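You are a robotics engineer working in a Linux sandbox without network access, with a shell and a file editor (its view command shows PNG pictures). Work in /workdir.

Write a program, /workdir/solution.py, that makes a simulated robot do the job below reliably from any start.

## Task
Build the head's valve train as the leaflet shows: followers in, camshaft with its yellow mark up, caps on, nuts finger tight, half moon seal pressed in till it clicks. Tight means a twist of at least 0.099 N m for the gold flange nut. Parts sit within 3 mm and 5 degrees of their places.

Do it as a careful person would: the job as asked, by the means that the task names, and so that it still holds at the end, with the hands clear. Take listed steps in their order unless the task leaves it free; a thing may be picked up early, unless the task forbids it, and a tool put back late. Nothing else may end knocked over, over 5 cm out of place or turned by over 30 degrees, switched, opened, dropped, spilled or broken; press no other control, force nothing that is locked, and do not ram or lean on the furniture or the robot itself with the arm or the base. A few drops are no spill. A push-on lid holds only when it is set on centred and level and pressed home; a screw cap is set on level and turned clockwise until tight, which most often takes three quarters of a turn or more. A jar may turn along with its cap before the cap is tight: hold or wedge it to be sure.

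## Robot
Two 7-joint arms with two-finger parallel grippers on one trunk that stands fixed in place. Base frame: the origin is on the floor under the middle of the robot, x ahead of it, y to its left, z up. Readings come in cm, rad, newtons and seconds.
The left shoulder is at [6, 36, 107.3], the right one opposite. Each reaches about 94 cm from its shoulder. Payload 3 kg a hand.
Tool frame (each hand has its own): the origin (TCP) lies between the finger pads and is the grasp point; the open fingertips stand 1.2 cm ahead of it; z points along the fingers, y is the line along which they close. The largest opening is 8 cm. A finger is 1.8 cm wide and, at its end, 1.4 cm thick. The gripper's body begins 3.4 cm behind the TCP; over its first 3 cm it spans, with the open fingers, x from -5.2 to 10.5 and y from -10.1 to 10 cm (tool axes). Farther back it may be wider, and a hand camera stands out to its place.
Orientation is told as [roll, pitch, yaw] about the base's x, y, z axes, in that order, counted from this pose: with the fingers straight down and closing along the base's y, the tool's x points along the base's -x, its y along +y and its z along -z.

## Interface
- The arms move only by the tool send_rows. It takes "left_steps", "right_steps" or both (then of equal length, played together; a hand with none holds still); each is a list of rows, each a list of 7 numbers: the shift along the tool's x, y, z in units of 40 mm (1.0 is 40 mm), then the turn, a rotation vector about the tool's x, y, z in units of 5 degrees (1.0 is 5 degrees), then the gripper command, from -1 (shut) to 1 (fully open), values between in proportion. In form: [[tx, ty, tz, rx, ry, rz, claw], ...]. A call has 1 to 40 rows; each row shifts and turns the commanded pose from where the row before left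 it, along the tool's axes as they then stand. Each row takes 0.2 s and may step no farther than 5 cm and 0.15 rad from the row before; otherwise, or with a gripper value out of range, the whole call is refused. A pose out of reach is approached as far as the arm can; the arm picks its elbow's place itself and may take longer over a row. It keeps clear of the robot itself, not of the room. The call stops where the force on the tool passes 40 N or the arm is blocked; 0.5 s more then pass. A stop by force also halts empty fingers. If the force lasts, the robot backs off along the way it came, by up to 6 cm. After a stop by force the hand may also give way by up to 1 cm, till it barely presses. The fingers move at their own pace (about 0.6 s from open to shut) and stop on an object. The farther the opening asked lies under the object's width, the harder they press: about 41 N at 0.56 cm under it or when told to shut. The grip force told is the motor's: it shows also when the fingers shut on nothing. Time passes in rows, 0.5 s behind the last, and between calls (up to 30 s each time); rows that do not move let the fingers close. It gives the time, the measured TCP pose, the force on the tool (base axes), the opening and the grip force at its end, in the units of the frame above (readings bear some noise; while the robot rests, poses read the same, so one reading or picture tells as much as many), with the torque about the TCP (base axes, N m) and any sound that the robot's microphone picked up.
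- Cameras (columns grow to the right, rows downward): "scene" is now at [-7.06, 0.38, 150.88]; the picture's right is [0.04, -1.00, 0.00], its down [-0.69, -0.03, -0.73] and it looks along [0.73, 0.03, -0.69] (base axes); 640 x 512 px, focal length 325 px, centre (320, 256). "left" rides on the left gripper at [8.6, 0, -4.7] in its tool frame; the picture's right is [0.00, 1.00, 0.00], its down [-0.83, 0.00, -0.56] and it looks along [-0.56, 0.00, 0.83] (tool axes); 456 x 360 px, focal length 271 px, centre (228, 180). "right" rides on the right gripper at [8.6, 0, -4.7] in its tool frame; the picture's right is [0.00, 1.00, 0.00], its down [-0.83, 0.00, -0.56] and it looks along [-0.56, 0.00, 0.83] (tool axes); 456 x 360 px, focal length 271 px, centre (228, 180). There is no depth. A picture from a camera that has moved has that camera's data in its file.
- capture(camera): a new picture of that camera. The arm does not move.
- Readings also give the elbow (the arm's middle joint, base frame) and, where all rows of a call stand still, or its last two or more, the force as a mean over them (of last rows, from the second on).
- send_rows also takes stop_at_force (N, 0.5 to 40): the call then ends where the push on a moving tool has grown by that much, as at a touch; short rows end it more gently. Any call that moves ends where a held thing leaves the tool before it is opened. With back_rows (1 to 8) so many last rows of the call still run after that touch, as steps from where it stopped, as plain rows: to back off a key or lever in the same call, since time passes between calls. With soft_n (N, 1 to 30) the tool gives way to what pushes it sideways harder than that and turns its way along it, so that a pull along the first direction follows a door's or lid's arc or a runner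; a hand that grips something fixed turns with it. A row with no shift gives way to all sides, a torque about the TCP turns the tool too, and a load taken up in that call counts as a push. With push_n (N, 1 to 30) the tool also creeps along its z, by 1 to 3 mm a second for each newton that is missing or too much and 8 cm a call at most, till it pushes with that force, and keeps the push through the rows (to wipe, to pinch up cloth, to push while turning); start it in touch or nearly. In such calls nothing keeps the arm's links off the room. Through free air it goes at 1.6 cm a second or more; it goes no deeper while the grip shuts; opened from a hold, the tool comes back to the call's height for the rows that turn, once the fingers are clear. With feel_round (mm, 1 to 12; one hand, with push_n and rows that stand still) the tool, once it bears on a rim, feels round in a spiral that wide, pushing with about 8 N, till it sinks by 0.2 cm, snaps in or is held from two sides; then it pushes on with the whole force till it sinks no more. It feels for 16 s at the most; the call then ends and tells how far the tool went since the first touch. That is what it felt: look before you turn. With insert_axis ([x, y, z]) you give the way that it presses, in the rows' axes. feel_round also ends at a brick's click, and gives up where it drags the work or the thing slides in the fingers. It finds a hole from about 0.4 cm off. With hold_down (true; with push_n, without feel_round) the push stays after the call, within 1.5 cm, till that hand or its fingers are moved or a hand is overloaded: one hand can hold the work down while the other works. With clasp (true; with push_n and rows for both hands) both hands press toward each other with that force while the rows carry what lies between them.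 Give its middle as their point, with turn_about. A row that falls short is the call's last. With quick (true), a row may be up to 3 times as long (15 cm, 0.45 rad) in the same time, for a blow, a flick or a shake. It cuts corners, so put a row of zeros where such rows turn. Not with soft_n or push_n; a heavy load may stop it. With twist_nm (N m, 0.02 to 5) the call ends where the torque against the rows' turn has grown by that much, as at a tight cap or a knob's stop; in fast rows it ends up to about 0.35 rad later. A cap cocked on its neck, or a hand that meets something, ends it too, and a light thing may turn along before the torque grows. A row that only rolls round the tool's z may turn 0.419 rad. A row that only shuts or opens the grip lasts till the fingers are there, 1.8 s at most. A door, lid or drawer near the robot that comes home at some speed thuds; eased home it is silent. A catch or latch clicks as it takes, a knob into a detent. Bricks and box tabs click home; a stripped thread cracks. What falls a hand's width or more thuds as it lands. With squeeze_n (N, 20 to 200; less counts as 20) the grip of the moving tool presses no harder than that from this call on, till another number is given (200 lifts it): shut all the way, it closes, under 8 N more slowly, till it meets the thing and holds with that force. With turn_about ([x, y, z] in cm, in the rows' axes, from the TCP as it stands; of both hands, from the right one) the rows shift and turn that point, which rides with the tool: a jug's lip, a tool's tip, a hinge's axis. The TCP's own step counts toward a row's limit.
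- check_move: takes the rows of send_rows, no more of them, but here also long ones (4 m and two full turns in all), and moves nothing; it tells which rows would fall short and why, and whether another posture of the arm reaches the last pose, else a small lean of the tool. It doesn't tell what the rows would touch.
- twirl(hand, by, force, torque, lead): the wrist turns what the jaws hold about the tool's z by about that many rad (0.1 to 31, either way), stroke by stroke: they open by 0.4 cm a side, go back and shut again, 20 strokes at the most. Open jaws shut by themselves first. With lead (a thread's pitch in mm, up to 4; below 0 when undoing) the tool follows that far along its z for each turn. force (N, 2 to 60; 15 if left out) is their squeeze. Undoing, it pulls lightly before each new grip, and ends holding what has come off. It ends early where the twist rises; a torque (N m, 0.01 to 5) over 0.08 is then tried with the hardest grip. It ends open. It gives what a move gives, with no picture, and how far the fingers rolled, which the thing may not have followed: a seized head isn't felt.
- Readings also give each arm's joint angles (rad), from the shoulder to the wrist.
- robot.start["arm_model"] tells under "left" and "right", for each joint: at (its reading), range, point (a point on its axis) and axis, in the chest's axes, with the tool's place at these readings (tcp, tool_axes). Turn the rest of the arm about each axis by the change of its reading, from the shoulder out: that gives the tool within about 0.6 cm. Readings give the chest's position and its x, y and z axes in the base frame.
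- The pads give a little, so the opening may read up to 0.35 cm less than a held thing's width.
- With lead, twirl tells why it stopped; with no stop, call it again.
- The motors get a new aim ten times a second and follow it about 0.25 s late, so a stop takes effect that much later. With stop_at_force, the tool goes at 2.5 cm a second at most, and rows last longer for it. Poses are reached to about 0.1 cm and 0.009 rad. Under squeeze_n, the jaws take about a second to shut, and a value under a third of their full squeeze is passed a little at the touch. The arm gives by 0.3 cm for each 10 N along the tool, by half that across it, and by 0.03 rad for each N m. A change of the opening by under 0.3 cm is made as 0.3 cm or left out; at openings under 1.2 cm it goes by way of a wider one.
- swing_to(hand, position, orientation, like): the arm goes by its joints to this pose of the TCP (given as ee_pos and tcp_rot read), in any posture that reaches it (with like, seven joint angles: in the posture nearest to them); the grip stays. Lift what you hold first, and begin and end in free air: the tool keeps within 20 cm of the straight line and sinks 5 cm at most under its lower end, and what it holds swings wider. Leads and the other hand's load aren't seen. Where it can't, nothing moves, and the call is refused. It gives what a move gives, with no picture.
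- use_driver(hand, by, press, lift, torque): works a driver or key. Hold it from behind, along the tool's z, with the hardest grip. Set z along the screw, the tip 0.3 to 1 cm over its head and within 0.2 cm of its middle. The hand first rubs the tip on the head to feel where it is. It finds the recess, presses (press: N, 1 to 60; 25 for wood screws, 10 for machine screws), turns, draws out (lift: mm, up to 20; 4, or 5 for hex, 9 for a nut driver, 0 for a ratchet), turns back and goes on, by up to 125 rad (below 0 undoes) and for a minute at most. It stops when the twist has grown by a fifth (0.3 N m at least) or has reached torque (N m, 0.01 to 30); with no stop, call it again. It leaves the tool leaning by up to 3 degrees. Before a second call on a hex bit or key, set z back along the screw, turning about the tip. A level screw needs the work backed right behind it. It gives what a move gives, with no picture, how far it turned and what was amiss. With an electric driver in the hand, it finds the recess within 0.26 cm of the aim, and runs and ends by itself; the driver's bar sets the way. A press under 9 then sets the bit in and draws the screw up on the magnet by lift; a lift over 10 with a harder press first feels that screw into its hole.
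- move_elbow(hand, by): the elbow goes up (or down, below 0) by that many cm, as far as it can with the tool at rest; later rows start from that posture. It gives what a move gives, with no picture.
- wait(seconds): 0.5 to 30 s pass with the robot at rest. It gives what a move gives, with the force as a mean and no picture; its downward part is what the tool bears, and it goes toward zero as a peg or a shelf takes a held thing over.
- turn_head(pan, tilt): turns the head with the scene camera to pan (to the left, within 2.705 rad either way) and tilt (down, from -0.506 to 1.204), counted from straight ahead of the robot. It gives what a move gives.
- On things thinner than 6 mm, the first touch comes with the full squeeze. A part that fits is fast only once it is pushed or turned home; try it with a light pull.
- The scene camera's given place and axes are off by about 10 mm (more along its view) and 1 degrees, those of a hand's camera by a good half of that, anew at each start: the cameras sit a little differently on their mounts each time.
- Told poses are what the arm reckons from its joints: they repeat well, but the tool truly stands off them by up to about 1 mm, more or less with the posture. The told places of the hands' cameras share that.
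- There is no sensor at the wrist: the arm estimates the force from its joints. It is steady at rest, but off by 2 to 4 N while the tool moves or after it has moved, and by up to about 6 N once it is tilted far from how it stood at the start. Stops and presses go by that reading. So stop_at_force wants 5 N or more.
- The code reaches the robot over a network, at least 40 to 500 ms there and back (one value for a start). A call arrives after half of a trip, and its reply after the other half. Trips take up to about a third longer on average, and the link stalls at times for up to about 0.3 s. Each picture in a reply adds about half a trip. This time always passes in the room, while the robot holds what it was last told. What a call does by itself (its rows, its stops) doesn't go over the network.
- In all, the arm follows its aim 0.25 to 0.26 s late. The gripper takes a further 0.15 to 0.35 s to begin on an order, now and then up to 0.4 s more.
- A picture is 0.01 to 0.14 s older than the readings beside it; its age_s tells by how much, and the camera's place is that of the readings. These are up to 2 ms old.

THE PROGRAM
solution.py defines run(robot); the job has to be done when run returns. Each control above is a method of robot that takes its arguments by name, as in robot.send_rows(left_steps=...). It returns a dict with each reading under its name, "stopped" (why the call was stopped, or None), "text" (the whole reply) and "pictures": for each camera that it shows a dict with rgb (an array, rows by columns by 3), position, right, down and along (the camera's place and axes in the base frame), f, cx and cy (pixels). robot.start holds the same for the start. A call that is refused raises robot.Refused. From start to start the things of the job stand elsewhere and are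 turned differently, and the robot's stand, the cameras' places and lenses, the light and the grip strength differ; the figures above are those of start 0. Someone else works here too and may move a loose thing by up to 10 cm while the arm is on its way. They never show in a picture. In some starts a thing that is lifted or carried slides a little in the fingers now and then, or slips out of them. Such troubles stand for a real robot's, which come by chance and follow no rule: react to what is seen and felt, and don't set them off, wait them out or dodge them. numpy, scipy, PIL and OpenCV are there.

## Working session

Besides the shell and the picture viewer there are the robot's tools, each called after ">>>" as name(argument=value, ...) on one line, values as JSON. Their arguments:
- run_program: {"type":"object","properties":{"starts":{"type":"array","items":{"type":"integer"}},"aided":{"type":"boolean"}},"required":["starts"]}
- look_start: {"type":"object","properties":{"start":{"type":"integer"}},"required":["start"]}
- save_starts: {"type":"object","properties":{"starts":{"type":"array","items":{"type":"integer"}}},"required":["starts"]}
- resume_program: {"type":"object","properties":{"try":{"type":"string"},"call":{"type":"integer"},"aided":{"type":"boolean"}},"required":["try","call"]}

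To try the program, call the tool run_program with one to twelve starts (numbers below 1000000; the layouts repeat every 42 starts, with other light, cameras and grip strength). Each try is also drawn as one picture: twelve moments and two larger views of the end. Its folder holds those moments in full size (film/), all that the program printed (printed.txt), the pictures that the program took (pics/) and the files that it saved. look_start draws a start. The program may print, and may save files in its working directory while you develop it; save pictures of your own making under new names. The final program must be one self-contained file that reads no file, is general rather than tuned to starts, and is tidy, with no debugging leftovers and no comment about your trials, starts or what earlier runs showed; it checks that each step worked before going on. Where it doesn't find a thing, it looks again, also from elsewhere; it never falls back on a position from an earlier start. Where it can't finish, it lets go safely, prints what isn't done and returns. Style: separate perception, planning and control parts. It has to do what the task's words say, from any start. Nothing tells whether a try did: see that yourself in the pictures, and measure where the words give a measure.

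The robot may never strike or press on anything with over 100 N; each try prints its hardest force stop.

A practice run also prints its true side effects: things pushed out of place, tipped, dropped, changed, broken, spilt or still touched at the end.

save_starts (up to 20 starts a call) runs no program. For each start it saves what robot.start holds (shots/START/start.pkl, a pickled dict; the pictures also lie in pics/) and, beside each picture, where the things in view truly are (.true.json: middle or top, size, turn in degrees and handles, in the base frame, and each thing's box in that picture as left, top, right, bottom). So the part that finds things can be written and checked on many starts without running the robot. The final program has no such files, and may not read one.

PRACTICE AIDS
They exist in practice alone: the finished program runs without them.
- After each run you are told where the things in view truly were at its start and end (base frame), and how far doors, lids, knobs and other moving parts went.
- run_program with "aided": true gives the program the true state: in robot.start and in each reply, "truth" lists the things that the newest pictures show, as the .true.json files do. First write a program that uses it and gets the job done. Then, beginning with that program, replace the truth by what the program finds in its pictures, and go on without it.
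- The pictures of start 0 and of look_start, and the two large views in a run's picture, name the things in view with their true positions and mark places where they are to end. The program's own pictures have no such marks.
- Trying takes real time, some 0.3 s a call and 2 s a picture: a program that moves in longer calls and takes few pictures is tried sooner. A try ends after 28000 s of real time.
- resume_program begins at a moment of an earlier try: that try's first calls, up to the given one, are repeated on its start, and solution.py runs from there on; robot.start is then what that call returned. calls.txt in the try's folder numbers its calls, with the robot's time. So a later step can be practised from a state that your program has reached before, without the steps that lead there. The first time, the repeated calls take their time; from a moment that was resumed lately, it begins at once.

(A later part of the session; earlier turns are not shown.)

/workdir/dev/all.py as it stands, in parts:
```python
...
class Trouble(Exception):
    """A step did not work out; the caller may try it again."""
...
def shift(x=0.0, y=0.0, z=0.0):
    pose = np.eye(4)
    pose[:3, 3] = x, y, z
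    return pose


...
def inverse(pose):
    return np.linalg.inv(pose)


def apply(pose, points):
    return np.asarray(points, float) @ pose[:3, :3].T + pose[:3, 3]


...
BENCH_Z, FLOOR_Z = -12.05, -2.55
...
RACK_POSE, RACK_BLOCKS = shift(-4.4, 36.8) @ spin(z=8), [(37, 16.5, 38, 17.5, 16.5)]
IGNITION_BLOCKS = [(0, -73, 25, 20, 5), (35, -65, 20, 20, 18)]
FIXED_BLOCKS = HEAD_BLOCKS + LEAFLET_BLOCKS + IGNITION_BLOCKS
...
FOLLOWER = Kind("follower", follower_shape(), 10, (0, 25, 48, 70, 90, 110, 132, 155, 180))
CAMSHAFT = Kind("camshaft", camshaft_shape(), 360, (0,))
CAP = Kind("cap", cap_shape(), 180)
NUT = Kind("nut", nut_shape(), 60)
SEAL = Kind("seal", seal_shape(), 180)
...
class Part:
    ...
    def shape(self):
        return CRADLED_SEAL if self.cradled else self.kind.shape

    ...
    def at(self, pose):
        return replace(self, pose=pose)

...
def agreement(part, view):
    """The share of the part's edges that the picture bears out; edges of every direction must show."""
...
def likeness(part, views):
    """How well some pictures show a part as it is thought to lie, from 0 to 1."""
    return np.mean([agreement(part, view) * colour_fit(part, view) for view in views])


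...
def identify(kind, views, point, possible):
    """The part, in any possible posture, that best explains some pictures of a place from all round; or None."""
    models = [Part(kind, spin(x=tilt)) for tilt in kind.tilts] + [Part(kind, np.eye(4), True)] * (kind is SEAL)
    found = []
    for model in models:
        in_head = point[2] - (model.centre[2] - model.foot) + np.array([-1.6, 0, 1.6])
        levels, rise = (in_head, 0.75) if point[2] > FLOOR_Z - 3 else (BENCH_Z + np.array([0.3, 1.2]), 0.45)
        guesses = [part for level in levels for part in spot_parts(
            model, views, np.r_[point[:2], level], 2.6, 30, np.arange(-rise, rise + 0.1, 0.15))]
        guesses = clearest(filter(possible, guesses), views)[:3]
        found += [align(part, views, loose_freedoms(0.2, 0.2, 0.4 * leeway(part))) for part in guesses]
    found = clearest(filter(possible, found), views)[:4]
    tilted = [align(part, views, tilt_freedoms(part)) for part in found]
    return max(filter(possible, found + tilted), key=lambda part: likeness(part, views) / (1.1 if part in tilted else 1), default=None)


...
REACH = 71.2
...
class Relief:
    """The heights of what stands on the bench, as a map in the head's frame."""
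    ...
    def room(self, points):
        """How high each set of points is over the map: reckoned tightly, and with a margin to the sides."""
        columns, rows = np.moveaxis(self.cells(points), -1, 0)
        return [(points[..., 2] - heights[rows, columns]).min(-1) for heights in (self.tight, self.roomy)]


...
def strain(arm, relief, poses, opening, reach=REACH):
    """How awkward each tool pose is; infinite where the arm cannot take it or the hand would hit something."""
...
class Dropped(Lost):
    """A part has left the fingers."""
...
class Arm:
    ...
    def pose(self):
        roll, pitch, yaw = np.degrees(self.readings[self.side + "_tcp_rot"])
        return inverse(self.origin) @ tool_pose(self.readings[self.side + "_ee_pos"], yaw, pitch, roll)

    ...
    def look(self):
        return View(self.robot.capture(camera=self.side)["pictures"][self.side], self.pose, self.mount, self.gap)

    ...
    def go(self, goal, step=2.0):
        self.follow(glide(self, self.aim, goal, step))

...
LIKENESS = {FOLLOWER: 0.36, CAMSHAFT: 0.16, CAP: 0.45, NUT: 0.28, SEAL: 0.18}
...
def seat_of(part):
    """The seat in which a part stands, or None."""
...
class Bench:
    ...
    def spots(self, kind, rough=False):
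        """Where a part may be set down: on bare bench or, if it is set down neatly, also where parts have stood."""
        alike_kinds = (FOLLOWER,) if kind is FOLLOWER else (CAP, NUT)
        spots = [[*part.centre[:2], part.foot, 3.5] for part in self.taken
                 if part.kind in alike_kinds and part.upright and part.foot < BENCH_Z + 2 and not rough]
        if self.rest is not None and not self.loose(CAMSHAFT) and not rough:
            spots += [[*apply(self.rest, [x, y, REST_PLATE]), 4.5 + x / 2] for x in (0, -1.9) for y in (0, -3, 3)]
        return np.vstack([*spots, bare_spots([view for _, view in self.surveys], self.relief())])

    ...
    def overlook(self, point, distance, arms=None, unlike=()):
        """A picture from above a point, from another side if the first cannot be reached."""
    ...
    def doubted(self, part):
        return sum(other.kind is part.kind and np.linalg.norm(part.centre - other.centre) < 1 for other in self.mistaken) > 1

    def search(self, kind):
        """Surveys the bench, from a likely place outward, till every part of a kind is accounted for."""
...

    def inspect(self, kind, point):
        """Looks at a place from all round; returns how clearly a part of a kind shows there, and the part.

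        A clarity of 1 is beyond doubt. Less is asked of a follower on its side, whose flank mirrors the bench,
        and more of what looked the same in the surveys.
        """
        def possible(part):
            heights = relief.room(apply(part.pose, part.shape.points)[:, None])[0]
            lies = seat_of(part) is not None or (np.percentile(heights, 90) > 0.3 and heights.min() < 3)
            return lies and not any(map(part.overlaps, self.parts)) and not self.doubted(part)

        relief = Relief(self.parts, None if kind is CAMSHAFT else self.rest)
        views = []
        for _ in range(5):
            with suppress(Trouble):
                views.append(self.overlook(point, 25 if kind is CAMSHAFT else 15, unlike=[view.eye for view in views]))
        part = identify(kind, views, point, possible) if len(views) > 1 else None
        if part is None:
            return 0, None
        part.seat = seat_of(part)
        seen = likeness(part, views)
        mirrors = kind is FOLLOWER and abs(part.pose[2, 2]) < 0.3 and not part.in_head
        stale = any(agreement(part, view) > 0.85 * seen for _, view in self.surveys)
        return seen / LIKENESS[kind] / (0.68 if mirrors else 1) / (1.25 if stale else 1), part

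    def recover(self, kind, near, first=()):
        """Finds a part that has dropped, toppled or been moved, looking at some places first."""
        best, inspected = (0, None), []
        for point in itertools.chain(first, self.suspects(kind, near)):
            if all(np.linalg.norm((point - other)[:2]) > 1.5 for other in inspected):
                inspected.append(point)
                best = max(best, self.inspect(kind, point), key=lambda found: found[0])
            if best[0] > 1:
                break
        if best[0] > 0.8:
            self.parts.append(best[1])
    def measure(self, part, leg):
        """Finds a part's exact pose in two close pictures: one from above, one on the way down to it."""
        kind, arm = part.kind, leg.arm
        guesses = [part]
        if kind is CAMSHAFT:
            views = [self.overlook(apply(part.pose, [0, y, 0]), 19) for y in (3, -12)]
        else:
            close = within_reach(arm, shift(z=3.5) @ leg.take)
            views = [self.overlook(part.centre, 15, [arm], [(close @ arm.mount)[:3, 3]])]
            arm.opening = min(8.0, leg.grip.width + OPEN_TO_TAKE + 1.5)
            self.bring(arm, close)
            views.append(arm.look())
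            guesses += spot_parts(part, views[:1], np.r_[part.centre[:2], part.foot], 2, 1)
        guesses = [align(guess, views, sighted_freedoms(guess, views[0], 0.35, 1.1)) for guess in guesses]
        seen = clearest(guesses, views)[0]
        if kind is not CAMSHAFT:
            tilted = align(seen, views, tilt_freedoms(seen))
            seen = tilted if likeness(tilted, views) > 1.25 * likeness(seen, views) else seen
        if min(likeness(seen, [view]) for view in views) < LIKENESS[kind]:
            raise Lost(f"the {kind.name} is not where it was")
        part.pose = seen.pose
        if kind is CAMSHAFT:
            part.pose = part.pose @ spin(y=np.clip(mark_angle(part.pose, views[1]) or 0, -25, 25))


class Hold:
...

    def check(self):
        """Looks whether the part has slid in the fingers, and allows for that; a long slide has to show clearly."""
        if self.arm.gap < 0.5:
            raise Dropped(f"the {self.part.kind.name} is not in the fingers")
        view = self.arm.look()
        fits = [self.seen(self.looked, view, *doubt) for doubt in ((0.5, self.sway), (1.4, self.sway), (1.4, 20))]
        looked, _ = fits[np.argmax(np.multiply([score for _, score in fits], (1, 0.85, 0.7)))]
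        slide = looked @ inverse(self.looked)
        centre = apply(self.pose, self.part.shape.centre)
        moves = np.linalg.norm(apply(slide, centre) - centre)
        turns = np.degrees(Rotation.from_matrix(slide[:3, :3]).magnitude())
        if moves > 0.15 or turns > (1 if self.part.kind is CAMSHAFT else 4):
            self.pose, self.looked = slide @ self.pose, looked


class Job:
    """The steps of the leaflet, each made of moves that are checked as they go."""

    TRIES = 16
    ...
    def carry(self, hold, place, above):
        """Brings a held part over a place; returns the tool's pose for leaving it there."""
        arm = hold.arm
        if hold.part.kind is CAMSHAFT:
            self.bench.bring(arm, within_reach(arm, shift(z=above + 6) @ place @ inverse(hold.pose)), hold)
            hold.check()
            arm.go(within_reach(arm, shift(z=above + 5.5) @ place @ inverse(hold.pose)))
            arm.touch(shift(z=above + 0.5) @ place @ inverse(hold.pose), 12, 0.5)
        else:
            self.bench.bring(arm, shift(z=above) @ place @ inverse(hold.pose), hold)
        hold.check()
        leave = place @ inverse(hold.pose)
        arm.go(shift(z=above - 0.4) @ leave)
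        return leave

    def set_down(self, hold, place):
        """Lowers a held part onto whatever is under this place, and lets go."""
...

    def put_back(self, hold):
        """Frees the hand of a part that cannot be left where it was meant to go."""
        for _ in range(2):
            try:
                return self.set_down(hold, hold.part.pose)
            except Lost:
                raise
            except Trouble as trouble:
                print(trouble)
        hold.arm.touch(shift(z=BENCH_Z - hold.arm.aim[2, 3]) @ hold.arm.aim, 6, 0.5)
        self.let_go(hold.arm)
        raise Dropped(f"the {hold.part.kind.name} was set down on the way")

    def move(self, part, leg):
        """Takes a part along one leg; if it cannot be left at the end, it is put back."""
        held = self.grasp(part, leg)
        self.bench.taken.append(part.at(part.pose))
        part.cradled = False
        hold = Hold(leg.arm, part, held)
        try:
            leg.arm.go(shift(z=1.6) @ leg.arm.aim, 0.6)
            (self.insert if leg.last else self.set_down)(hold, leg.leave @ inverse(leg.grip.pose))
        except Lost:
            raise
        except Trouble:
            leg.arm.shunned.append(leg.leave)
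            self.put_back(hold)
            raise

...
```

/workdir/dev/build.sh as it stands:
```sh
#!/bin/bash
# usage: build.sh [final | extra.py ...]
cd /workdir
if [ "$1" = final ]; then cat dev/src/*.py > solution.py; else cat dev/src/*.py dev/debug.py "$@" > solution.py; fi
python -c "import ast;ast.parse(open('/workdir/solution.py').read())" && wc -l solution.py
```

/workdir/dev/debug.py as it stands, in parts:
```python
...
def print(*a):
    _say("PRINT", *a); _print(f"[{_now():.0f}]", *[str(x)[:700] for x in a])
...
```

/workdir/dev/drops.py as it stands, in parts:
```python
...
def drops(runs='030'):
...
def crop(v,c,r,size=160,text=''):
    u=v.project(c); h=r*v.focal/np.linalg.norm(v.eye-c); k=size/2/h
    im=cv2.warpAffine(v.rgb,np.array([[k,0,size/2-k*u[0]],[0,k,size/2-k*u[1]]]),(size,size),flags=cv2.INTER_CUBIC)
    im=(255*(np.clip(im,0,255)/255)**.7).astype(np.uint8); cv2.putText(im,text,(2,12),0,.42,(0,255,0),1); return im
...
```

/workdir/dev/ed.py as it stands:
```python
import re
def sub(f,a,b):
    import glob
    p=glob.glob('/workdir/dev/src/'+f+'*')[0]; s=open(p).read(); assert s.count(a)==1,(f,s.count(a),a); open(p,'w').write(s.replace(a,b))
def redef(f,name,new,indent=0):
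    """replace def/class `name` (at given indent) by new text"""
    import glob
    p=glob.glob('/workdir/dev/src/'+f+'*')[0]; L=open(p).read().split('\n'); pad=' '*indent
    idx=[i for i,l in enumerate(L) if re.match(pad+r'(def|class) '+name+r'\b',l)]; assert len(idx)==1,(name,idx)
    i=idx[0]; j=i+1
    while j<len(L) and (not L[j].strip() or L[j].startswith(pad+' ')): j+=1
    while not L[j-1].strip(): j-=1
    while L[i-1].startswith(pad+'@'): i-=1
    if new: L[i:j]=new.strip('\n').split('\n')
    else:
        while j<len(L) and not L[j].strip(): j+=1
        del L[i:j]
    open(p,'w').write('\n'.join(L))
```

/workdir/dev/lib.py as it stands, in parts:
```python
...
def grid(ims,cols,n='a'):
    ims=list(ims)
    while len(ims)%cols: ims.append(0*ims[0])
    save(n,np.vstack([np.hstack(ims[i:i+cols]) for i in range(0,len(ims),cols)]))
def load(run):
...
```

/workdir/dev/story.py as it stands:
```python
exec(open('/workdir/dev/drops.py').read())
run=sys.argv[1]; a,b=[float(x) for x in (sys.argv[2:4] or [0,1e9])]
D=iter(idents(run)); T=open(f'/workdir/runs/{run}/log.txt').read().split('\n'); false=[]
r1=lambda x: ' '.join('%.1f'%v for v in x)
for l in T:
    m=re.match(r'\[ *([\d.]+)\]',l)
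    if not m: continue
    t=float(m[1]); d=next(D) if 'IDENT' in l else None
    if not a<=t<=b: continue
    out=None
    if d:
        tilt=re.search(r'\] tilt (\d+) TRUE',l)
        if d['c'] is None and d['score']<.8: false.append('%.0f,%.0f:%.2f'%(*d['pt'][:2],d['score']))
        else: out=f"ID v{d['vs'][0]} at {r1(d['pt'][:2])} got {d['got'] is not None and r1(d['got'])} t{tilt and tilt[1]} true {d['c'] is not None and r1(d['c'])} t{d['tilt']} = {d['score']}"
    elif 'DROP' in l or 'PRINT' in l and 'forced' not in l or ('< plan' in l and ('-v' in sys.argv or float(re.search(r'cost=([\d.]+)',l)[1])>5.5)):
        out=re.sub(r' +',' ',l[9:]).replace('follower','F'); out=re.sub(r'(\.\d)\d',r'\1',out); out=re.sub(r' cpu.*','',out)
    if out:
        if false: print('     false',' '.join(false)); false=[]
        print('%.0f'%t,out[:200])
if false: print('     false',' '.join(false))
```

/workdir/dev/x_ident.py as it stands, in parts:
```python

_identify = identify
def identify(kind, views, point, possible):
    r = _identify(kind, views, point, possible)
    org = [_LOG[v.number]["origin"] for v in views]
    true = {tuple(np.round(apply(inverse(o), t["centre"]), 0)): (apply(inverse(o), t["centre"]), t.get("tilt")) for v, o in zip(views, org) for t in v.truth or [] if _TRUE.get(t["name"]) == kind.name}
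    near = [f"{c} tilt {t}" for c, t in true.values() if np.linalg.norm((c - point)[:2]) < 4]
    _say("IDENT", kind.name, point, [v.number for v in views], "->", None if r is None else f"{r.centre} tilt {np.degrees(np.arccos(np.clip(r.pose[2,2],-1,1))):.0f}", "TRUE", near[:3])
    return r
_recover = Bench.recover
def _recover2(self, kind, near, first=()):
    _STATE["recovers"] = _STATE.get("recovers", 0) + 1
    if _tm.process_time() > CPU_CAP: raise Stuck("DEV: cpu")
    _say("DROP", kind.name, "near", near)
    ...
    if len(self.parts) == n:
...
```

View /workdir/view/a.png

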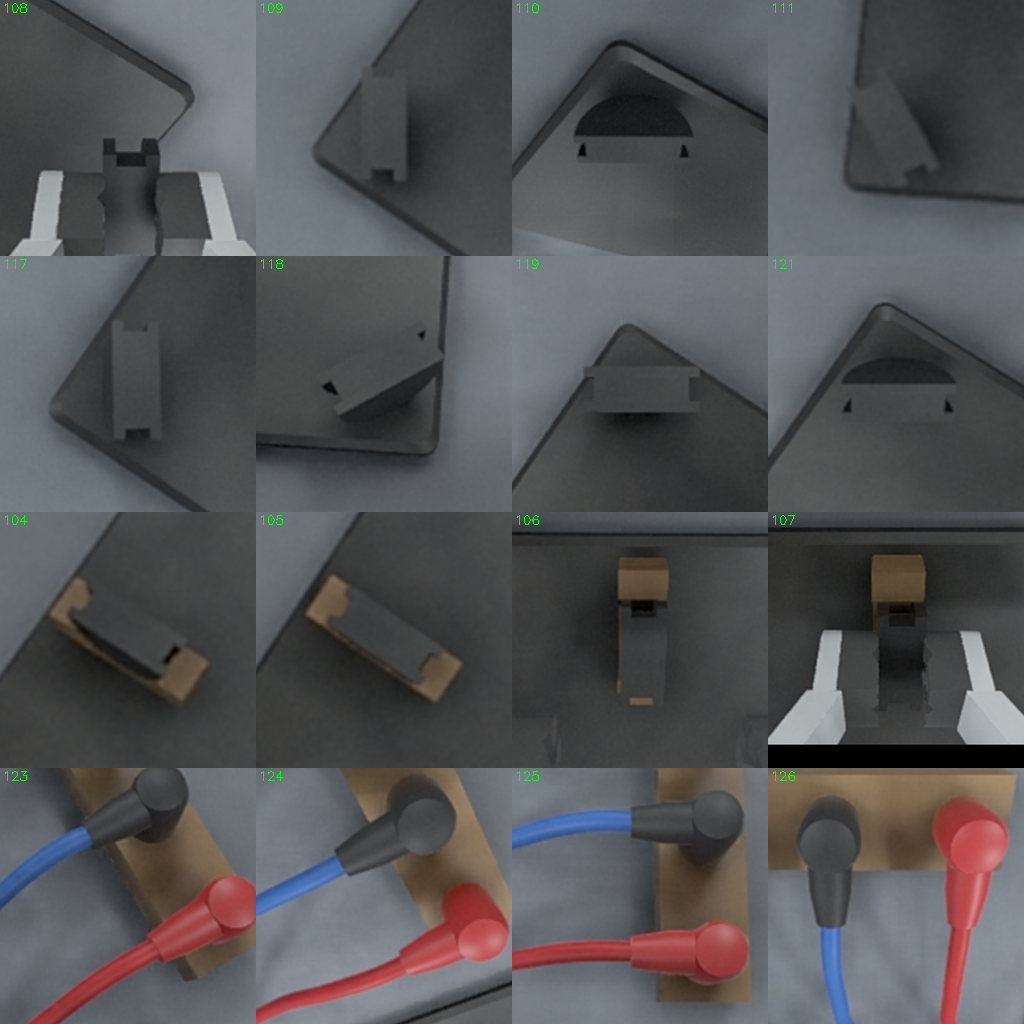

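```bash
cd /workdir; for s in 45 47 48 62; do echo == $s; python dev/story.py 033_start$s 0 1900 | cut -c1-200; grep -h "passed its limit" runs/033_start$s/log.txt | grep '#' | cut -c1-150; done; grep -B12 -A3 'something is in the way' runs/033_start62/log.txt | sed 's/  */ /g; s/ q .*//' | cut -c1-220
```

```text
== 45
715  < plan [F(-8.0 20.4 -10.5 | 7.0 0.0 0.0), Leg[left take(-8.0 20.4 -7.4 | -73.0 -11.0 0.0) leave(0.0 2.7 -0.1 | -90.0 -11.0 0.0) last=True w=3.0 cost=5.8]]
736  < plan [F(-7.9 20.6 -11.0 | 14.0 0.0 0.0), Leg[left take(-7.9 20.6 -8.0 | -76.0 -11.0 -0.0) leave(0.0 2.7 -0.1 | -90.0 -11.0 0.0) last=True w=3.0 cost=5.8]]
1002  PRINT the cap is not where it was
1002  DROP cap near [ 0.5 -24.3 -4.9]
1054 ID v90 at 2.5 -26.8 got 2.4 -26.8 -10.2 t0 true 2.4 -26.8 -10.3 t0.0 = 1.565
== 47
418  PRINT the F is not where it was
418  DROP F near [-3.3 22.4 -4.0]
467 ID v43 at -3.4 22.2 got -3.5 22.3 -9.8 t0 true -3.6 22.3 -9.8 t0.0 = 1.513
[ 2738.1]        #874 left 31 {'stop_at_force': 40} (0.14 15.96 1.21 | -0.1 -0.3 -0.3) gap 0.0 F [-0.2, 1.6, 5.9] | row 20 (left hand): the force on t
== 48
298  PRINT the part left the fingers
298  DROP F near [-11.3 23.9 10.8]
344 ID v32 at -9.5 24.0 got -7.2 25.9 -9.2 t8 true -7.0 25.9 -9.3 t0.0 = 1.462
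677  PRINT the part left the fingers
677  DROP F near [-14.8 23.1 2.7]
722 ID v61 at -11.9 21.6 got -14.2 22.1 -9.3 t110 true -14.1 23.2 -10.5 t90.0 = 0.512
     false -4,19:0.49 1,25:0.00
948 ID v77 at -11.0 24.3 got -12.4 23.8 -10.1 t81 true -13.9 23.1 -10.5 t90.0 = 0.848
     false 1,23:0.00 -18,21:0.49 -2,-7:0.65 -1,-4:0.71 -2,2:0.66
1389 ID v110 at -13.3 20.1 got -13.7 21.4 -9.5 t90 true -13.9 23.1 -10.5 t90.0 = 0.793
     false -17,20:0.36 -10,18:0.57 -1,-11:0.73 -4,-12:0.59
1636  < plan [F(-13.6 23.7 -10.2 | 91.4 14.6 80.7), Leg[left take(-13.0 23.7 -10.1 | -177.0 -5.0 0.0) leave(-15.0 28.8 -10.5 | -60.0 40.0 -0.0) last=False w=3.0 cost=7.7]]
1695  DROP F near [-15.2 29.3 -10.2 ]
1727 ID v139 at -15.2 29.3 got -15.8 29.4 -10.7 t90 true -15.8 29.5 -10.5 t90.0 = 1.105
1727  < plan [F(-15.0 28.3 -10.6 | -147.8 0.0 90.0), Leg[left take(-16.1 29.9 -10.6 | -57.8 -0.0 0.0) leave(-16.2 24.9 -9.6 | -120.0 45.0 0.0) last=False w=3.0 cost=8.8]]
1795  DROP F near [-16.4 24.5 -10.0]
1837 ID v146 at -16.5 24.5 got -18.1 22.5 -10.7 t0 true -17.9 22.5 -10.7 t0.0 = 1.291
[ 3474.8]        #981 left 31 {'stop_at_force': 40} (0.15 15.89 1.19 | -0.5 -0.2 -0.3) gap 0.0 F [-2.5, -0.5, 5.6] | row 19 (left hand): the force on 
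== 62
508  < plan [F(4.7 26.4 -10.9 | 7.0 0.0 0.0), Leg[left take(4.7 26.4 -8.5 | -133.0 18.0 12.0) leave(-14.0 24.5 -9.6 | -70.0 18.0 12.0) last=False w=3.0 cost=11.3]]
532  < plan [F(4.6 26.4 -10.9 | 7.0 0.0 0.0), Leg[left take(4.6 26.4 -8.5 | -133.0 18.0 12.0) leave(-14.0 24.5 -9.6 | -70.0 18.0 12.0) last=False w=3.0 cost=11.2]]
625  < plan [F(4.3 20.2 -10.9 | 7.0 0.0 0.0), Leg[left take(4.3 20.2 -8.4 | -83.0 -24.0 18.0) leave(-14.5 20.2 -9.5 | 170.0 -24.0 18.0) last=False w=3.0 cost=16.2]]
646  < plan [F(4.4 20.1 -11.0 | 7.0 0.0 0.0), Leg[left take(4.4 20.1 -8.5 | -83.0 -24.0 18.0) leave(-14.5 20.2 -9.5 | 170.0 -24.0 18.0) last=False w=3.0 cost=16.2]]
656  PRINT something is in the way at the F
656  DROP F near [ 4.5 20.1 -5.2]
699 ID v56 at 4.4 20.2 got 4.5 20.2 -9.7 t0 true 4.5 20.1 -9.8 t0.0 = 1.368
699  < plan [F(4.5 20.1 -11.0 | 9.8 0.0 0.0), Leg[left take(4.5 20.1 -8.5 | -80.2 -24.0 18.0) leave(-14.5 20.2 -9.5 | 170.0 -24.0 18.0) last=False w=3.0 cost=26.3]]
737  < plan [F(4.4 20.1 -11.0 | 9.8 0.0 0.0), Leg[left take(4.4 20.1 -8.5 | -80.2 -24.0 18.0) leave(-14.5 20.2 -9.5 | 170.0 -24.0 18.0) last=False w=3.0 cost=26.3]]
822  < plan [camshaft(-14.7 1.5 -7.8 | -4.7 0.0 0.0), Leg[right take(-15.2 -3.1 -7.5 | 85.3 -0.0 -20.0) leave(-0.1 -4.7 0.2 | 90.0 -0.0 -20.0) last=True w=2.2 cost=8.1]]
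830  < plan [camshaft(-14.6 1.6 -7.8 | -4.7 0.5 0.0), Leg[right take(-15.1 -3.0 -7.5 | 85.3 -0.0 -19.5) leave(-0.1 -4.7 0.2 | 90.0 -0.0 -20.0) last=True w=2.2 cost=7.9]]
[ 1960.0]        #670 right 3 {} (9.19 -25.20 -6.03 | -23.8 -38.8 13.6) gap 1.19 F [5.1, -4.3, 4.8] | row 3 (right hand): the force on the tool passed
[ 1966.2]        #673 right 3 {} (9.22 -25.12 -5.98 | -23.5 -38.5 13.5) gap 1.19 F [4.3, -4.5, 2.5] | row 3 (right hand): the force on the tool passed
[ 2144.7]        #732 right 31 {'stop_at_force': 40} (0.08 15.86 1.20 | -0.3 -0.1 -0.3) gap 0.0 F [-0.4, -0.8, 2.9] | row 21 (right hand): the force o
[ 646.4] look 54 left (4.32 20.18 -4.89 | -82.9 -24.1 18.0) true follower head [ 4.52 20.12 -9.8 ] tool [ 1.93 -1.21 4.35] yaw -93.0 tilt 0
[ 646.4] likeness follower(4.48 20.16 -11.00 | 3.6 -0.1 -0.4) [view53, view54] 0.57
[ 646.4] likeness follower(4.47 20.17 -11.00 | 7.0 0.0 0.0) [view53, view54] 0.57
[ 646.4] likeness follower(4.47 20.17 -11.00 | 7.0 0.0 0.0) [view53] 0.59
[ 646.4] likeness follower(4.47 20.17 -11.00 | 7.0 0.0 0.0) [view54] 0.54
[ 646.4] < plan [follower(4.47 20.17 -11.00 | 7.0 0.0 0.0), Leg[left take(4.47 20.17 -8.53 | -83.0 -24.0 18.0) leave(-14.50 20.25 -9.59 | 170.0 -24.0 18.0) last=False w=3.0 cost=16.28]] cpu 2.0
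[ 646.4] > grasp 
[ 651.4] RACK left 0.8 wrist [-9.67 31.13 8.76] model [-10.52 29.39 9.06] left [-0.53 -0.84 0.12]
[ 652.9] RACK left 1.2 wrist [-9.84 30.84 6.65] model [-10.58 29.3 6.98] left [-0.52 -0.84 0.13]
[ 654.7] RACK left 1.2 wrist [-9.79 30.72 5.55] model [-10.49 29.23 5.82] left [-0.5 -0.85 0.13]
[ 654.7] #230 left 5 {'stop_at_force': 9} (4.50 20.12 -8.25 | -82.9 -24.1 18.0) gap 4.28 F [1.1, -1.0, 1.0] | row 5 (left hand): TOUCH; the commanded pose now lies on the row's line, as far along as the tool got 
[ 656.2] RACK left 0.9 wrist [-9.63 30.94 8.51] model [-10.44 29.34 8.78] left [-0.53 -0.84 0.12]
[ 656.2] PRINT something is in the way at the follower
[ 656.2] DROP follower near [ 4.52 20.15 -5.27]
[ 656.2] > recover follower [ 4.52 20.15 -5.27] []
[ 670.4] look 55 right (-4.32 14.91 9.31 | 119.8 41.9 -0.1)
```

```bash
cd /workdir; cat > /tmp/v1.py <<'EOF'
exec(open('/workdir/dev/drops.py').read())
L=load('033_start48'); V=L['V']
c=np.array([-14,23.1,-10.5])
ims=[crop(V[i],c,3.2,220,str(i)) for i in list(range(61,66))+list(range(77,82))+list(range(110,115))]
ims+=[crop(V[i],np.array([-15.8,29.5,-10.5]),3.2,220,str(i)) for i in range(139,144)]
grid(ims,5)
EOF
python /tmp/v1.py; grep -B9 -A1 'follower is not where' runs/033_start47/log.txt | sed 's/  */ /g; s/ q .*//' | cut -c1-200;  grep -B9 -A1 'cap is not where' runs/033_start45/log.txt | sed 's/  */ /g; s/ q .*//' | cut -c1-200
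```

```text
[ 396.9] > fit follower (0.00 2.70 -4.35 | 0.0 0.0 0.0)
[ 396.9] < plan [follower(-3.31 22.39 -10.59 | 7.0 0.0 0.0), Leg[left take(-3.31 22.39 -7.54 | -53.0 -11.0 0.0) leave(0.00 2.70 -0.15 | -90.0 -11.0 0.0) last=True w=3.0 cost=5.09]] cpu 2.8
[ 396.9] > measure follower(-3.31 22.39 -10.59 | 7.0 0.0 0.0) Leg[left take(-3.31 22.39 -7.54 | -53.0 -11.0 0.0) leave(0.00 2.70 -0.15 | -90.0 -11.0 0.0) last=True w=3.0 cost=5.09]
[ 413.0] look 40 left (-8.17 13.92 4.61 | -119.8 41.9 0.2)
[ 418.4] look 41 left (-3.32 22.42 -4.08 | -52.8 -10.8 0.0) true follower head [-3.4 22.31 -9.85] tool [ 1.04 -0.13 5.68] yaw -83.0 tilt 0
[ 418.4] likeness follower(-3.54 22.15 -11.04 | -0.1 4.4 -2.3) [view40, view41] 0.47
[ 418.4] likeness follower(-3.35 22.27 -11.11 | 7.0 0.0 0.0) [view40, view41] 0.44
[ 418.4] likeness follower(-3.35 22.27 -11.11 | 7.0 0.0 0.0) [view40] 0.61
[ 418.4] likeness follower(-3.35 22.27 -11.11 | 7.0 0.0 0.0) [view41] 0.27
[ 418.4] PRINT the follower is not where it was
[ 418.4] DROP follower near [-3.32 22.42 -4.08]
[ 989.1] > fit cap (0.00 9.60 0.00 | 0.0 0.0 0.0)
[ 989.1] < plan [cap(0.54 -24.41 -11.18 | 90.8 0.0 0.0), Leg[right take(0.54 -24.41 -8.42 | 90.8 -23.0 0.0) leave(0.00 9.60 3.86 | 0.0 -23.0 0.0) last=True w=1.6 cost=2.28]] cpu 0.0
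[ 989.1] > measure cap(0.54 -24.41 -11.18 | 90.8 0.0 0.0) Leg[right take(0.54 -24.41 -8.42 | 90.8 -23.0 0.0) leave(0.00 9.60 3.86 | 0.0 -23.0 0.0) last=True w=1.6 cost=2.28]
[ 996.6] look 87 right (0.47 -31.71 -4.99 | -90.3 42.1 -0.3) true cap head [ 2.42 -26.83 -10.27] tool [0.09 1.96 7.19] yaw -1.0 tilt 0
[ 1002.5] look 88 right (0.51 -24.38 -4.92 | 90.7 -23.1 -0.1) true cap head [ 2.42 -26.83 -10.27] tool [ 4.37 -1.87 3.96] yaw -1.0 tilt 0
[ 1002.5] likeness cap(-0.01 -24.13 -11.07 | 175.0 -2.3 -2.3) [view87, view88] 0.28
[ 1002.5] likeness cap(0.06 -24.15 -11.16 | 172.8 0.0 0.0) [view87, view88] 0.26
[ 1002.5] likeness cap(0.06 -24.15 -11.16 | 172.8 0.0 0.0) [view87] 0.28
[ 1002.5] likeness cap(0.06 -24.15 -11.16 | 172.8 0.0 0.0) [view88] 0.23
[ 1002.5] PRINT the cap is not where it was
[ 1002.5] DROP cap near [ 0.51 -24.38 -4.92]
```

View /workdir/view/a.png

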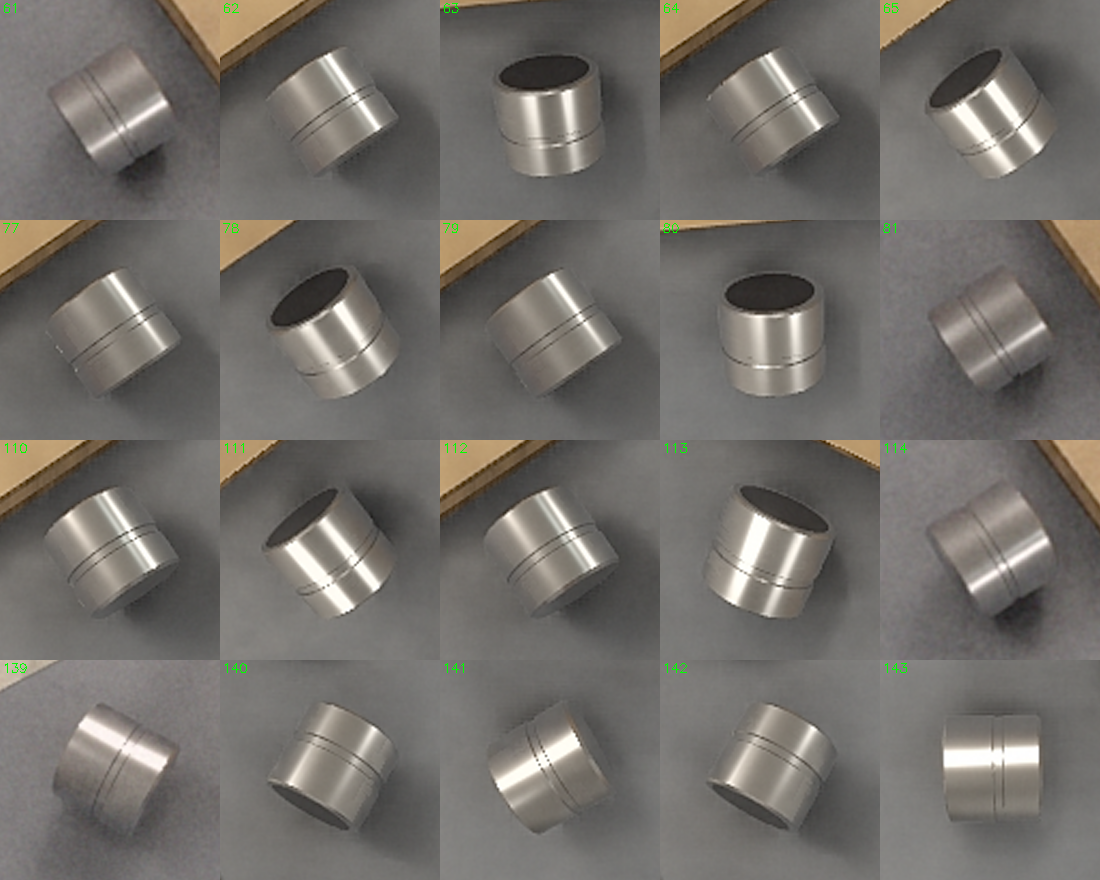

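```bash
cd /workdir; cat > /tmp/h1.py <<'EOF'
import re,glob,numpy as np
n=0
for f in sorted(glob.glob('/workdir/runs/0[23]*/log.txt')):
    if int(f.split('/')[-2][:3])<26: continue
    T=open(f).read().split('\n'); first=None
    for i,l in enumerate(T):
        if '< grasp' in l and i+1<len(T): first=T[i+1]
        if 'look' in l and i+3<len(T) and all('< seen' in x for x in T[i+1:i+4]):
            s=[float(re.search(r'\), ([\d.]+)\]',x)[1]) for x in T[i+1:i+4]]; n+=1
            k=np.argmax(np.multiply(s,(1,.85,.7)))
            g=lambda x:(re.search(r'true (\w+) .*tool \[(.*?)\] yaw \S+ tilt (\S+)',x) or [0,'?','0 0 0','0'])
            a,b=g(first),g(l); d=np.array(b[2].split(),float)-np.array(a[2].split(),float)
            big=np.linalg.norm(d)>.5 or abs(float(a[3])-float(b[3]))>4
            if (k>0 or big) and a[1]==b[1]!='?': print(f.split('/')[-2],l[1:8],b[1],k,s,'true slide',d.round(2),'tilt',a[3],b[3])
print(n)
EOF
python /tmp/h1.py | cut -c1-140 | tail -50
```

```text
031_start0   238.5 follower 0 [0.374, 0.391, 0.377] true slide [ 0.01 -0.03  0.04] tilt 58 33
031_start0  2915.4 follower 0 [0.162, 0.163, 0.171] true slide [-0.03  0.03  0.03] tilt 2 39
031_start1  2165.9 follower 0 [0.093, 0.092, 0.103] true slide [-0.02 -0.02  0.09] tilt 165 139
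031_start14   744.5 follower 0 [0.142, 0.144, 0.118] true slide [-0.05  0.01  0.03] tilt 180 115
031_start14  1615.5 follower 2 [0.071, 0.08, 0.137] true slide [ 0.04 -0.01  0.06] tilt 90 160
031_start14  1687.4 follower 0 [0.21, 0.22, 0.291] true slide [-0.04 -0.01  0.04] tilt 180 120
031_start14  1833.6 follower 0 [0.211, 0.217, 0.254] true slide [0.03 0.03 0.02] tilt 180 120
031_start14  2787.1 follower 0 [0.537, 0.537, 0.539] true slide [-0.04 -0.04  0.07] tilt 90 55
031_start14  4220.8 follower 0 [0.564, 0.567, 0.554] true slide [ 0.05 -0.03  0.  ] tilt 90 35
031_start16   321.9 follower 0 [0.53, 0.515, 0.587] true slide [ 0.04  0.1  -0.02] tilt 65 30
032_start1   624.5 follower 0 [0.147, 0.143, 0.157] true slide [ 0.39 -0.02 -0.11] tilt 2 65
032_start14  2023.1 follower 0 [0.134, 0.134, 0.156] true slide [-0.02  0.01  0.03] tilt 3 70
032_start14  2101.7 follower 0 [0.369, 0.371, 0.372] true slide [-0.1   0.   -0.08] tilt 90 30
032_start20   677.3 follower 2 [0.055, 0.063, 0.118] true slide [-0.1  -0.02 -0.02] tilt 0 71
032_start20  1164.4 follower 0 [0.304, 0.316, 0.298] true slide [ 0.06  0.04 -0.04] tilt 180 115
032_start20  1259.9 follower 0 [0.467, 0.464, 0.48] true slide [-0.03 -0.02  0.  ] tilt 90 40
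033_start47  2660.2 seal 2 [0.31, 0.312, 0.46] true slide [ 0.05  0.01 -0.07] tilt 0 10
033_start48   402.8 follower 2 [0.282, 0.289, 0.471] true slide [ 0.01 -0.02  0.  ] tilt 9 11
033_start48  1685.7 follower 2 [0.186, 0.17, 0.316] true slide [-0.1  -0.04 -0.03] tilt 90 45
033_start48  1785.8 follower 0 [0.528, 0.526, 0.53] true slide [ 0.   -0.03  0.01] tilt 90 45
160
```

```bash
cd /workdir; python - <<'EOF'
import re,glob,numpy as np,collections
S=collections.defaultdict(list); M=collections.defaultdict(list)
for f in sorted(glob.glob('/workdir/runs/0[23]*/log.txt')):
    if int(f.split('/')[-2][:3])<26: continue
    T=open(f).read().split('\n')
    for i,l in enumerate(T):
        m=re.search(r'> newcomers seal',l)
        if m and 'search' in ''.join(T[i-5:i]):
            x=re.search(r'likeness seal.*\] ([\d.]+)$',T[i+1]); y=re.search(r'likeness seal.*\] ([\d.]+)$',T[i+2]); S['seal'].append((float(x[1]) if x else 0,float(y[1]) if y else 0))
        m=re.search(r'likeness (\w+)\(.*\) \[view\d+\] ([\d.]+)$',l); n=i+2<len(T) and re.search(r'likeness (\w+)\(.*\) \[view\d+\] ([\d.]+)$',T[i+1])
        if m and n and re.search(r'\[view\d+, view\d+\]',T[i-1]): M[m[1]].append((float(m[2]),float(n[2]),'PRINT' in T[i+2]))
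print(sorted(S['seal']))
for k,v in M.items():
    v=np.array(v); ok=v[v[:,2]==0]; print(k,len(v),'ok mean pct',np.percentile(ok[:,:2].mean(1),[0,5,50]).round(2),'lost:',[tuple(x[:2].tolist()) for x in v[v[:,2]==1]])
EOF
```

```text
[(0.25, 0.24), (0.32, 0.24), (0.34, 0.27), (0.36, 0.3)]
follower 384 ok mean pct [0.46 0.5  0.57] lost: [(0.09, 0.06), (0.53, 0.5), (0.62, 0.33), (0.08, 0.03), (0.03, 0.11), (0.2, 0.17), (0.26, 0.19), (0.07, 0.05), (0.59, 0.34), (0.61, 0.27)]
camshaft 20 ok mean pct [0.26 0.26 0.29] lost: []
cap 95 ok mean pct [0.6  0.61 0.7 ] lost: [(0.28, 0.23)]
nut 149 ok mean pct [0.3  0.48 0.54] lost: [(0.53, 0.0), (0.54, 0.0), (0.54, 0.0), (0.57, 0.0), (0.56, 0.0), (0.55, 0.0), (0.0, 0.0), (0.5, 0.0), (0.57, 0.0), (0.59, 0.0), (0.0, 0.0), (0.59, 0.0)]
seal 38 ok mean pct [0.23 0.27 0.4 ] lost: [(0.37, 0.43), (0.38, 0.42), (0.17, 0.41)]
```

```bash
cd /workdir; grep -l -E 'likeness nut.*\[view[0-9]+\] 0.00' runs/0[23]*/log.txt | while read f; do echo $f $(grep -c 'nut is not where' $f); done; f=$(grep -l 'nut is not where' runs/02[6-9]*/log.txt | tail -1); grep -B7 -m2 'nut is not where' $f | sed 's/  */ /g; s/ q .*//' | cut -c1-200
```

```text
runs/027_start0/log.txt 1
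runs/028_start1/log.txt 8
runs/028_start7/log.txt 1
runs/029_start28/log.txt 1
runs/029_start5/log.txt 1
runs/030_start1/log.txt 0
[ 1365.9] look 80 left (-16.56 -21.23 -5.37 | -6.3 -15.1 -0.2) true nut head [-11.83 -21.39 -10.74] tool [-3.15 0.39 6.41] yaw -94.0 tilt 0
[ 1365.9] likeness nut(-16.70 -21.17 -10.49 | 48.5 0.0 0.0) [view79, view80] 0.29
[ 1365.9] likeness nut(-16.70 -21.15 -10.50 | 115.7 0.0 0.0) [view79, view80] 0.29
[ 1365.9] likeness nut(-16.74 -21.19 -10.49 | 115.6 0.6 4.3) [view79, view80] 0.29
[ 1365.9] likeness nut(-16.70 -21.15 -10.50 | 115.7 0.0 0.0) [view79, view80] 0.29
[ 1365.9] likeness nut(-16.70 -21.15 -10.50 | 115.7 0.0 0.0) [view79] 0.59
[ 1365.9] likeness nut(-16.70 -21.15 -10.50 | 115.7 0.0 0.0) [view80] 0.00
[ 1365.9] PRINT the nut is not where it was
```

```bash
cd /workdir; cat > /tmp/e2.py <<'EOF'
exec(open('/workdir/dev/ed.py').read())
sub('b_','IGNITION_BLOCKS = [(0, -73, 25, 20, 5), (35, -65, 20, 20, 18)]','IGNITION_BLOCKS = [(0, -73, 25, 20, 5), (35, -65, 20, 20, 18), (-16.6, -43, 2.2, 7, -7.5), (12.9, -43, 2.2, 7, -7.5)]')
sub('d_','np.r_[point[:2], level], 2.6, 30,','np.r_[point[:2], level], 3.8, 36,')
sub('g_','''        alike_kinds = (FOLLOWER,) if kind is FOLLOWER else (CAP, NUT)
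''','''        alike_kinds = {FOLLOWER: (FOLLOWER,), CAP: (CAP, NUT), NUT: (CAP, NUT)}.get(kind, ())
''')
sub('g_','''        """Where a part may be set down: on bare bench or, if it is set down neatly, also where parts have stood."""''',
'''        """Where a part may be set down: on bare bench or, if it is set down neatly, also where its like has stood."""''')
redef('g_','inspect','''
    def inspect(self, kind, point):
        """Looks at a place from all round; returns how clearly a part of a kind shows there, and the part."""
        def possible(part):
            heights = relief.room(apply(part.pose, part.shape.points)[:, None])[0]
            lies = np.percentile(heights, 90) > 0.3 and heights.min() < 3 and part.foot > BENCH_Z - 0.35
            free = not any(map(part.overlaps, self.parts)) and not self.doubted(part)
            return free and (lies or seat_of(part) is not None)

        relief = Relief(self.parts, None if kind is CAMSHAFT else self.rest)
        views = []
        for _ in range(5):
            with suppress(Trouble):
                views.append(self.overlook(point, 25 if kind is CAMSHAFT else 15, unlike=[view.eye for view in views]))
        part = identify(kind, views, point, possible) if len(views) > 1 else None
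        if part is None:
            return 0, None
        part.seat = seat_of(part)
        return self.clarity(part, views), part

    def clarity(self, part, views):
        """How surely some pictures show a part; 1 is beyond doubt.

        Less is asked of a follower on its side, whose flank mirrors the bench. More is asked of the seal,
        which any dark corner resembles, and of whatever looked the same in the surveys.
        """
        seen, asked = likeness(part, views), LIKENESS[part.kind]
        if part.kind is FOLLOWER and abs(part.pose[2, 2]) < 0.3 and not part.in_head:
            asked *= 0.68
        if part.kind is SEAL:
            asked *= 1.25
        if not any(map(part.overlaps, self.taken)) and any(agreement(part, view) > 0.85 * seen for _, view in self.surveys):
            asked *= 1.25
        return seen / asked
''',4)
sub('g_','''        if min(likeness(seen, [view]) for view in views) < LIKENESS[kind]:
''','''        shares = [likeness(seen, [view]) / LIKENESS[kind] for view in views]
        if np.mean(shares) < 1 or min(shares) < 0.65:
''')
sub('g_','shares = [likeness(seen, [view]) / LIKENESS[kind] for view in views]\n        if np.mean(shares) < 1 or min(shares) < 0.65:','scores = [likeness(seen, [view]) / LIKENESS[kind] for view in views]\n        if np.mean(scores) < 1 or min(scores) < 0.65:')
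redef('g_','check','''
    def check(self):
        """Looks whether the part has slid in the fingers, allows for that and tells so; a long slide has to show clearly."""
        if self.arm.gap < 0.5:
            raise Dropped(f"the {self.part.kind.name} is not in the fingers")
        view = self.arm.look()
        doubts = ((0.5, self.sway), (1.4, self.sway), (1.4, 20))
        poses, scores = map(np.array, zip(*(self.seen(self.looked, view, *doubt) for doubt in doubts)))
        looked = poses[np.argmax(scores * (1, 0.85, 0.7) * (scores > (0, 0.25, 0.25)))]
        slide = looked @ inverse(self.looked)
        centre = apply(self.pose, self.part.shape.centre)
        moves = np.linalg.norm(apply(slide, centre) - centre)
        turns = np.degrees(Rotation.from_matrix(slide[:3, :3]).magnitude())
        slid = moves > 0.15 or turns > (1 if self.part.kind is CAMSHAFT else 4)
        if slid:
            self.pose, self.looked = slide @ self.pose, looked
        return slid
''',4)
sub('g_','''        hold.check()
        leave = place @ inverse(hold.pose)
        arm.go(''','''        slid = hold.check()
        leave = place @ inverse(hold.pose)
        if slid and np.isinf(strain(arm, self.bench.relief(hold.part), shift(z=0.8) @ leave[None], arm.gap, REACH + 1)[0]):
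            raise Trouble(f"the {hold.part.kind.name} has turned too far in the fingers")
        arm.go(''')
sub('g_','''    def put_back(self, hold):
        """Frees the hand of a part that cannot be left where it was meant to go."""
        for _ in range(2):
            try:
                return self.set_down(hold, hold.part.pose)''','''    def put_back(self, hold, take):
        """Frees the hand of a part that cannot be left where it was meant to go, in the pose in which it took it."""
        for _ in range(2):
            try:
                place = take @ hold.pose
                return self.set_down(hold, shift(*hold.part.centre - hold.part.at(place).centre) @ place)''')
sub('g_','self.put_back(hold)','self.put_back(hold, leg.take)')
EOF
python /tmp/e2.py; cat dev/plan_test.py; dev/build.sh dev/x_ident.py
```

```text
exec(open('/workdir/dev/lib.py').read())
import time
class FakeRobot:
    start=None
def layout(s):
    T={}
    for f in glob.glob(f'/workdir/shots/{s}/pics/*.true.json'):
        for t in json.load(open(f))['things']: T[(t['name'],tuple(t['centre']))]=t
    return list(T.values())
HEADS={**{s:(79.54,-11) for s in (6,11,14,28,40,41)},7:(79.54,9),20:(79.54,-21),16:(64.54,-36)}
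def setup(s):
    r=FakeRobot(); r.start=pickle.load(open(f'/workdir/shots/{s}/start.pkl','rb'))
    job=Job(r); b=job.bench
    o=shift(*HEADS.get(s,(79.54,-1)),84.05)
    for a in job.arms: a.rebase(o)
    things=layout(s); N={"cam follower":FOLLOWER,"new camshaft":CAMSHAFT,"cam cap":CAP,"gold flange nut":NUT}
    for t in things:
        if t['name'] in N:
            k=N[t['name']]; b.parts.append(Part(k,inverse(o)@shift(*t['centre'])@spin(z=t['yaw']+90)@shift(*-k.shape.centre)))
    b.rest=b.loose(CAMSHAFT)[0].pose if b.loose(CAMSHAFT) else None
    caps=sorted(b.loose(CAP),key=lambda p:p.pose[0,3])
    if len(caps)==3:
        d=caps[2].pose[:3,3]-caps[0].pose[:3,3]; d/=np.linalg.norm(d); c=caps[1].pose[:3,3]+11.1*d
        job.seal=Part(SEAL,shift(c[0],c[1],-9.47)@spin(z=np.degrees(np.arctan2(d[1],d[0]))),cradled=True)
    # fake bare spots
    sc=4; m=np.zeros((361,361),np.uint8); px=lambda p:np.round((np.array(p)[...,:2]+45)*sc).astype(np.int32)
    cv2.rectangle(m,tuple(px([-23,-45]).tolist()),tuple(px([12,33]).tolist()),1,-1)
    for kinds,pad in (((FOLLOWER,),3.6),((CAP,NUT),3.0)):
        pts=np.array([p.centre for p in b.parts if p.kind in kinds]+([job.seal.centre] if CAP in kinds and len(caps)==3 else []))
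        if len(pts)>2:
            (cx,cy),(w,h),a=cv2.minAreaRect(pts[:,:2].astype(np.float32)); cv2.fillConvexPoly(m,px(cv2.boxPoints(((cx,cy),(w+2*pad,h+2*pad),a))),0)
    if b.rest is not None: cv2.fillConvexPoly(m,px(apply(b.rest,[[-3.6,-17,0],[3.6,-17,0],[3.6,14,0],[-3.6,14,0]])),0)
    cv2.rectangle(m,tuple(px([-9,-17]).tolist()),tuple(px([9,17]).tolist()),0,-1)
    room=cv2.distanceTransform(m,cv2.DIST_L2,5)/sc; yy,xx=np.nonzero(room>1.5)
    job.spots=np.c_[xx/sc-45,yy/sc-45,0*xx+BENCH_Z,room[yy,xx]]
    return job,o
def _t(T):
    e=Rotation.from_matrix((T@FINGERS_DOWN)[:3,:3]).as_euler("ZYX",degrees=True); return f"({T[0,3]:.1f} {T[1,3]:.1f}|{e[0]:.0f} {e[1]:.0f} {e[2]:.0f})"
def simulate(s,verbose):
    global bare_spots
    job,o=setup(s); b=job.bench; bare_spots=lambda v,r:job.spots
    out=[]
    for kind,fit in FITS.items():
        if kind is SEAL: b.parts.append(job.seal)
        line=''
        for seat in fit.seats:
            goal=shift(z=fit.let_go)@seat
            for n in range(5):
                try: part,leg=job.plan(b.loose(kind),goal)
                except (Trouble,ValueError) as t: line+=' XX'; 
                else:
                    if verbose: print(kind.name,leg.arm.side,_t(leg.take),_t(leg.leave),leg.last,round(leg.cost,2),stretch(leg.arm,np.array([leg.take,leg.leave])).round(1),leg.grip.width)
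                    line+=f" {leg.arm.side[0]}{leg.cost:.1f}"+(f"d{apply(leg.grip.pose,[[.9,0,1.2],[-.9,0,1.2]])[:,2].min():.1f}" if kind is FOLLOWER and apply(leg.grip.pose,[[.9,0,1.2],[-.9,0,1.2]])[:,2].min()>1.05 else "")+("" if leg.grip.square else "~"+_t(leg.take)+_t(leg.leave))+('' if leg.last else '>')
                    b.taken.append(part.at(part.pose))
                    part.cradled=False; part.pose=leg.leave@inverse(leg.grip.pose); line+='T'*leg.topples
                    if not leg.last: continue
                    part.pose=shift(z=-fit.let_go)@part.pose; part.fitted=True
                    if kind is NUT:
                        try: st=plan_strokes(job.arms,b.relief(part),part.pose[:3,3],2.4); line+=f"[{st.arm.side[0]}{st.pitch}/{st.sweep}]"
                        except Trouble: line+='[XX]'
                    if kind is SEAL:
                        try: a,p=plan_press(job.arms,b.relief(),[part.pose[:3,3]+[0,.7,0]],(0,180)); line+=f"[{a.side[0]}{_t(p)}]"
                        except Trouble: line+='[XX]'
                break
        out.append(kind.name[:3]+line)
    print(s,' | '.join(out),flush=True)
if __name__=='__main__':
    for s in [int(a) for a in sys.argv[1:] if a!='v']: simulate(s,'v' in sys.argv)
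2169 solution.py
```

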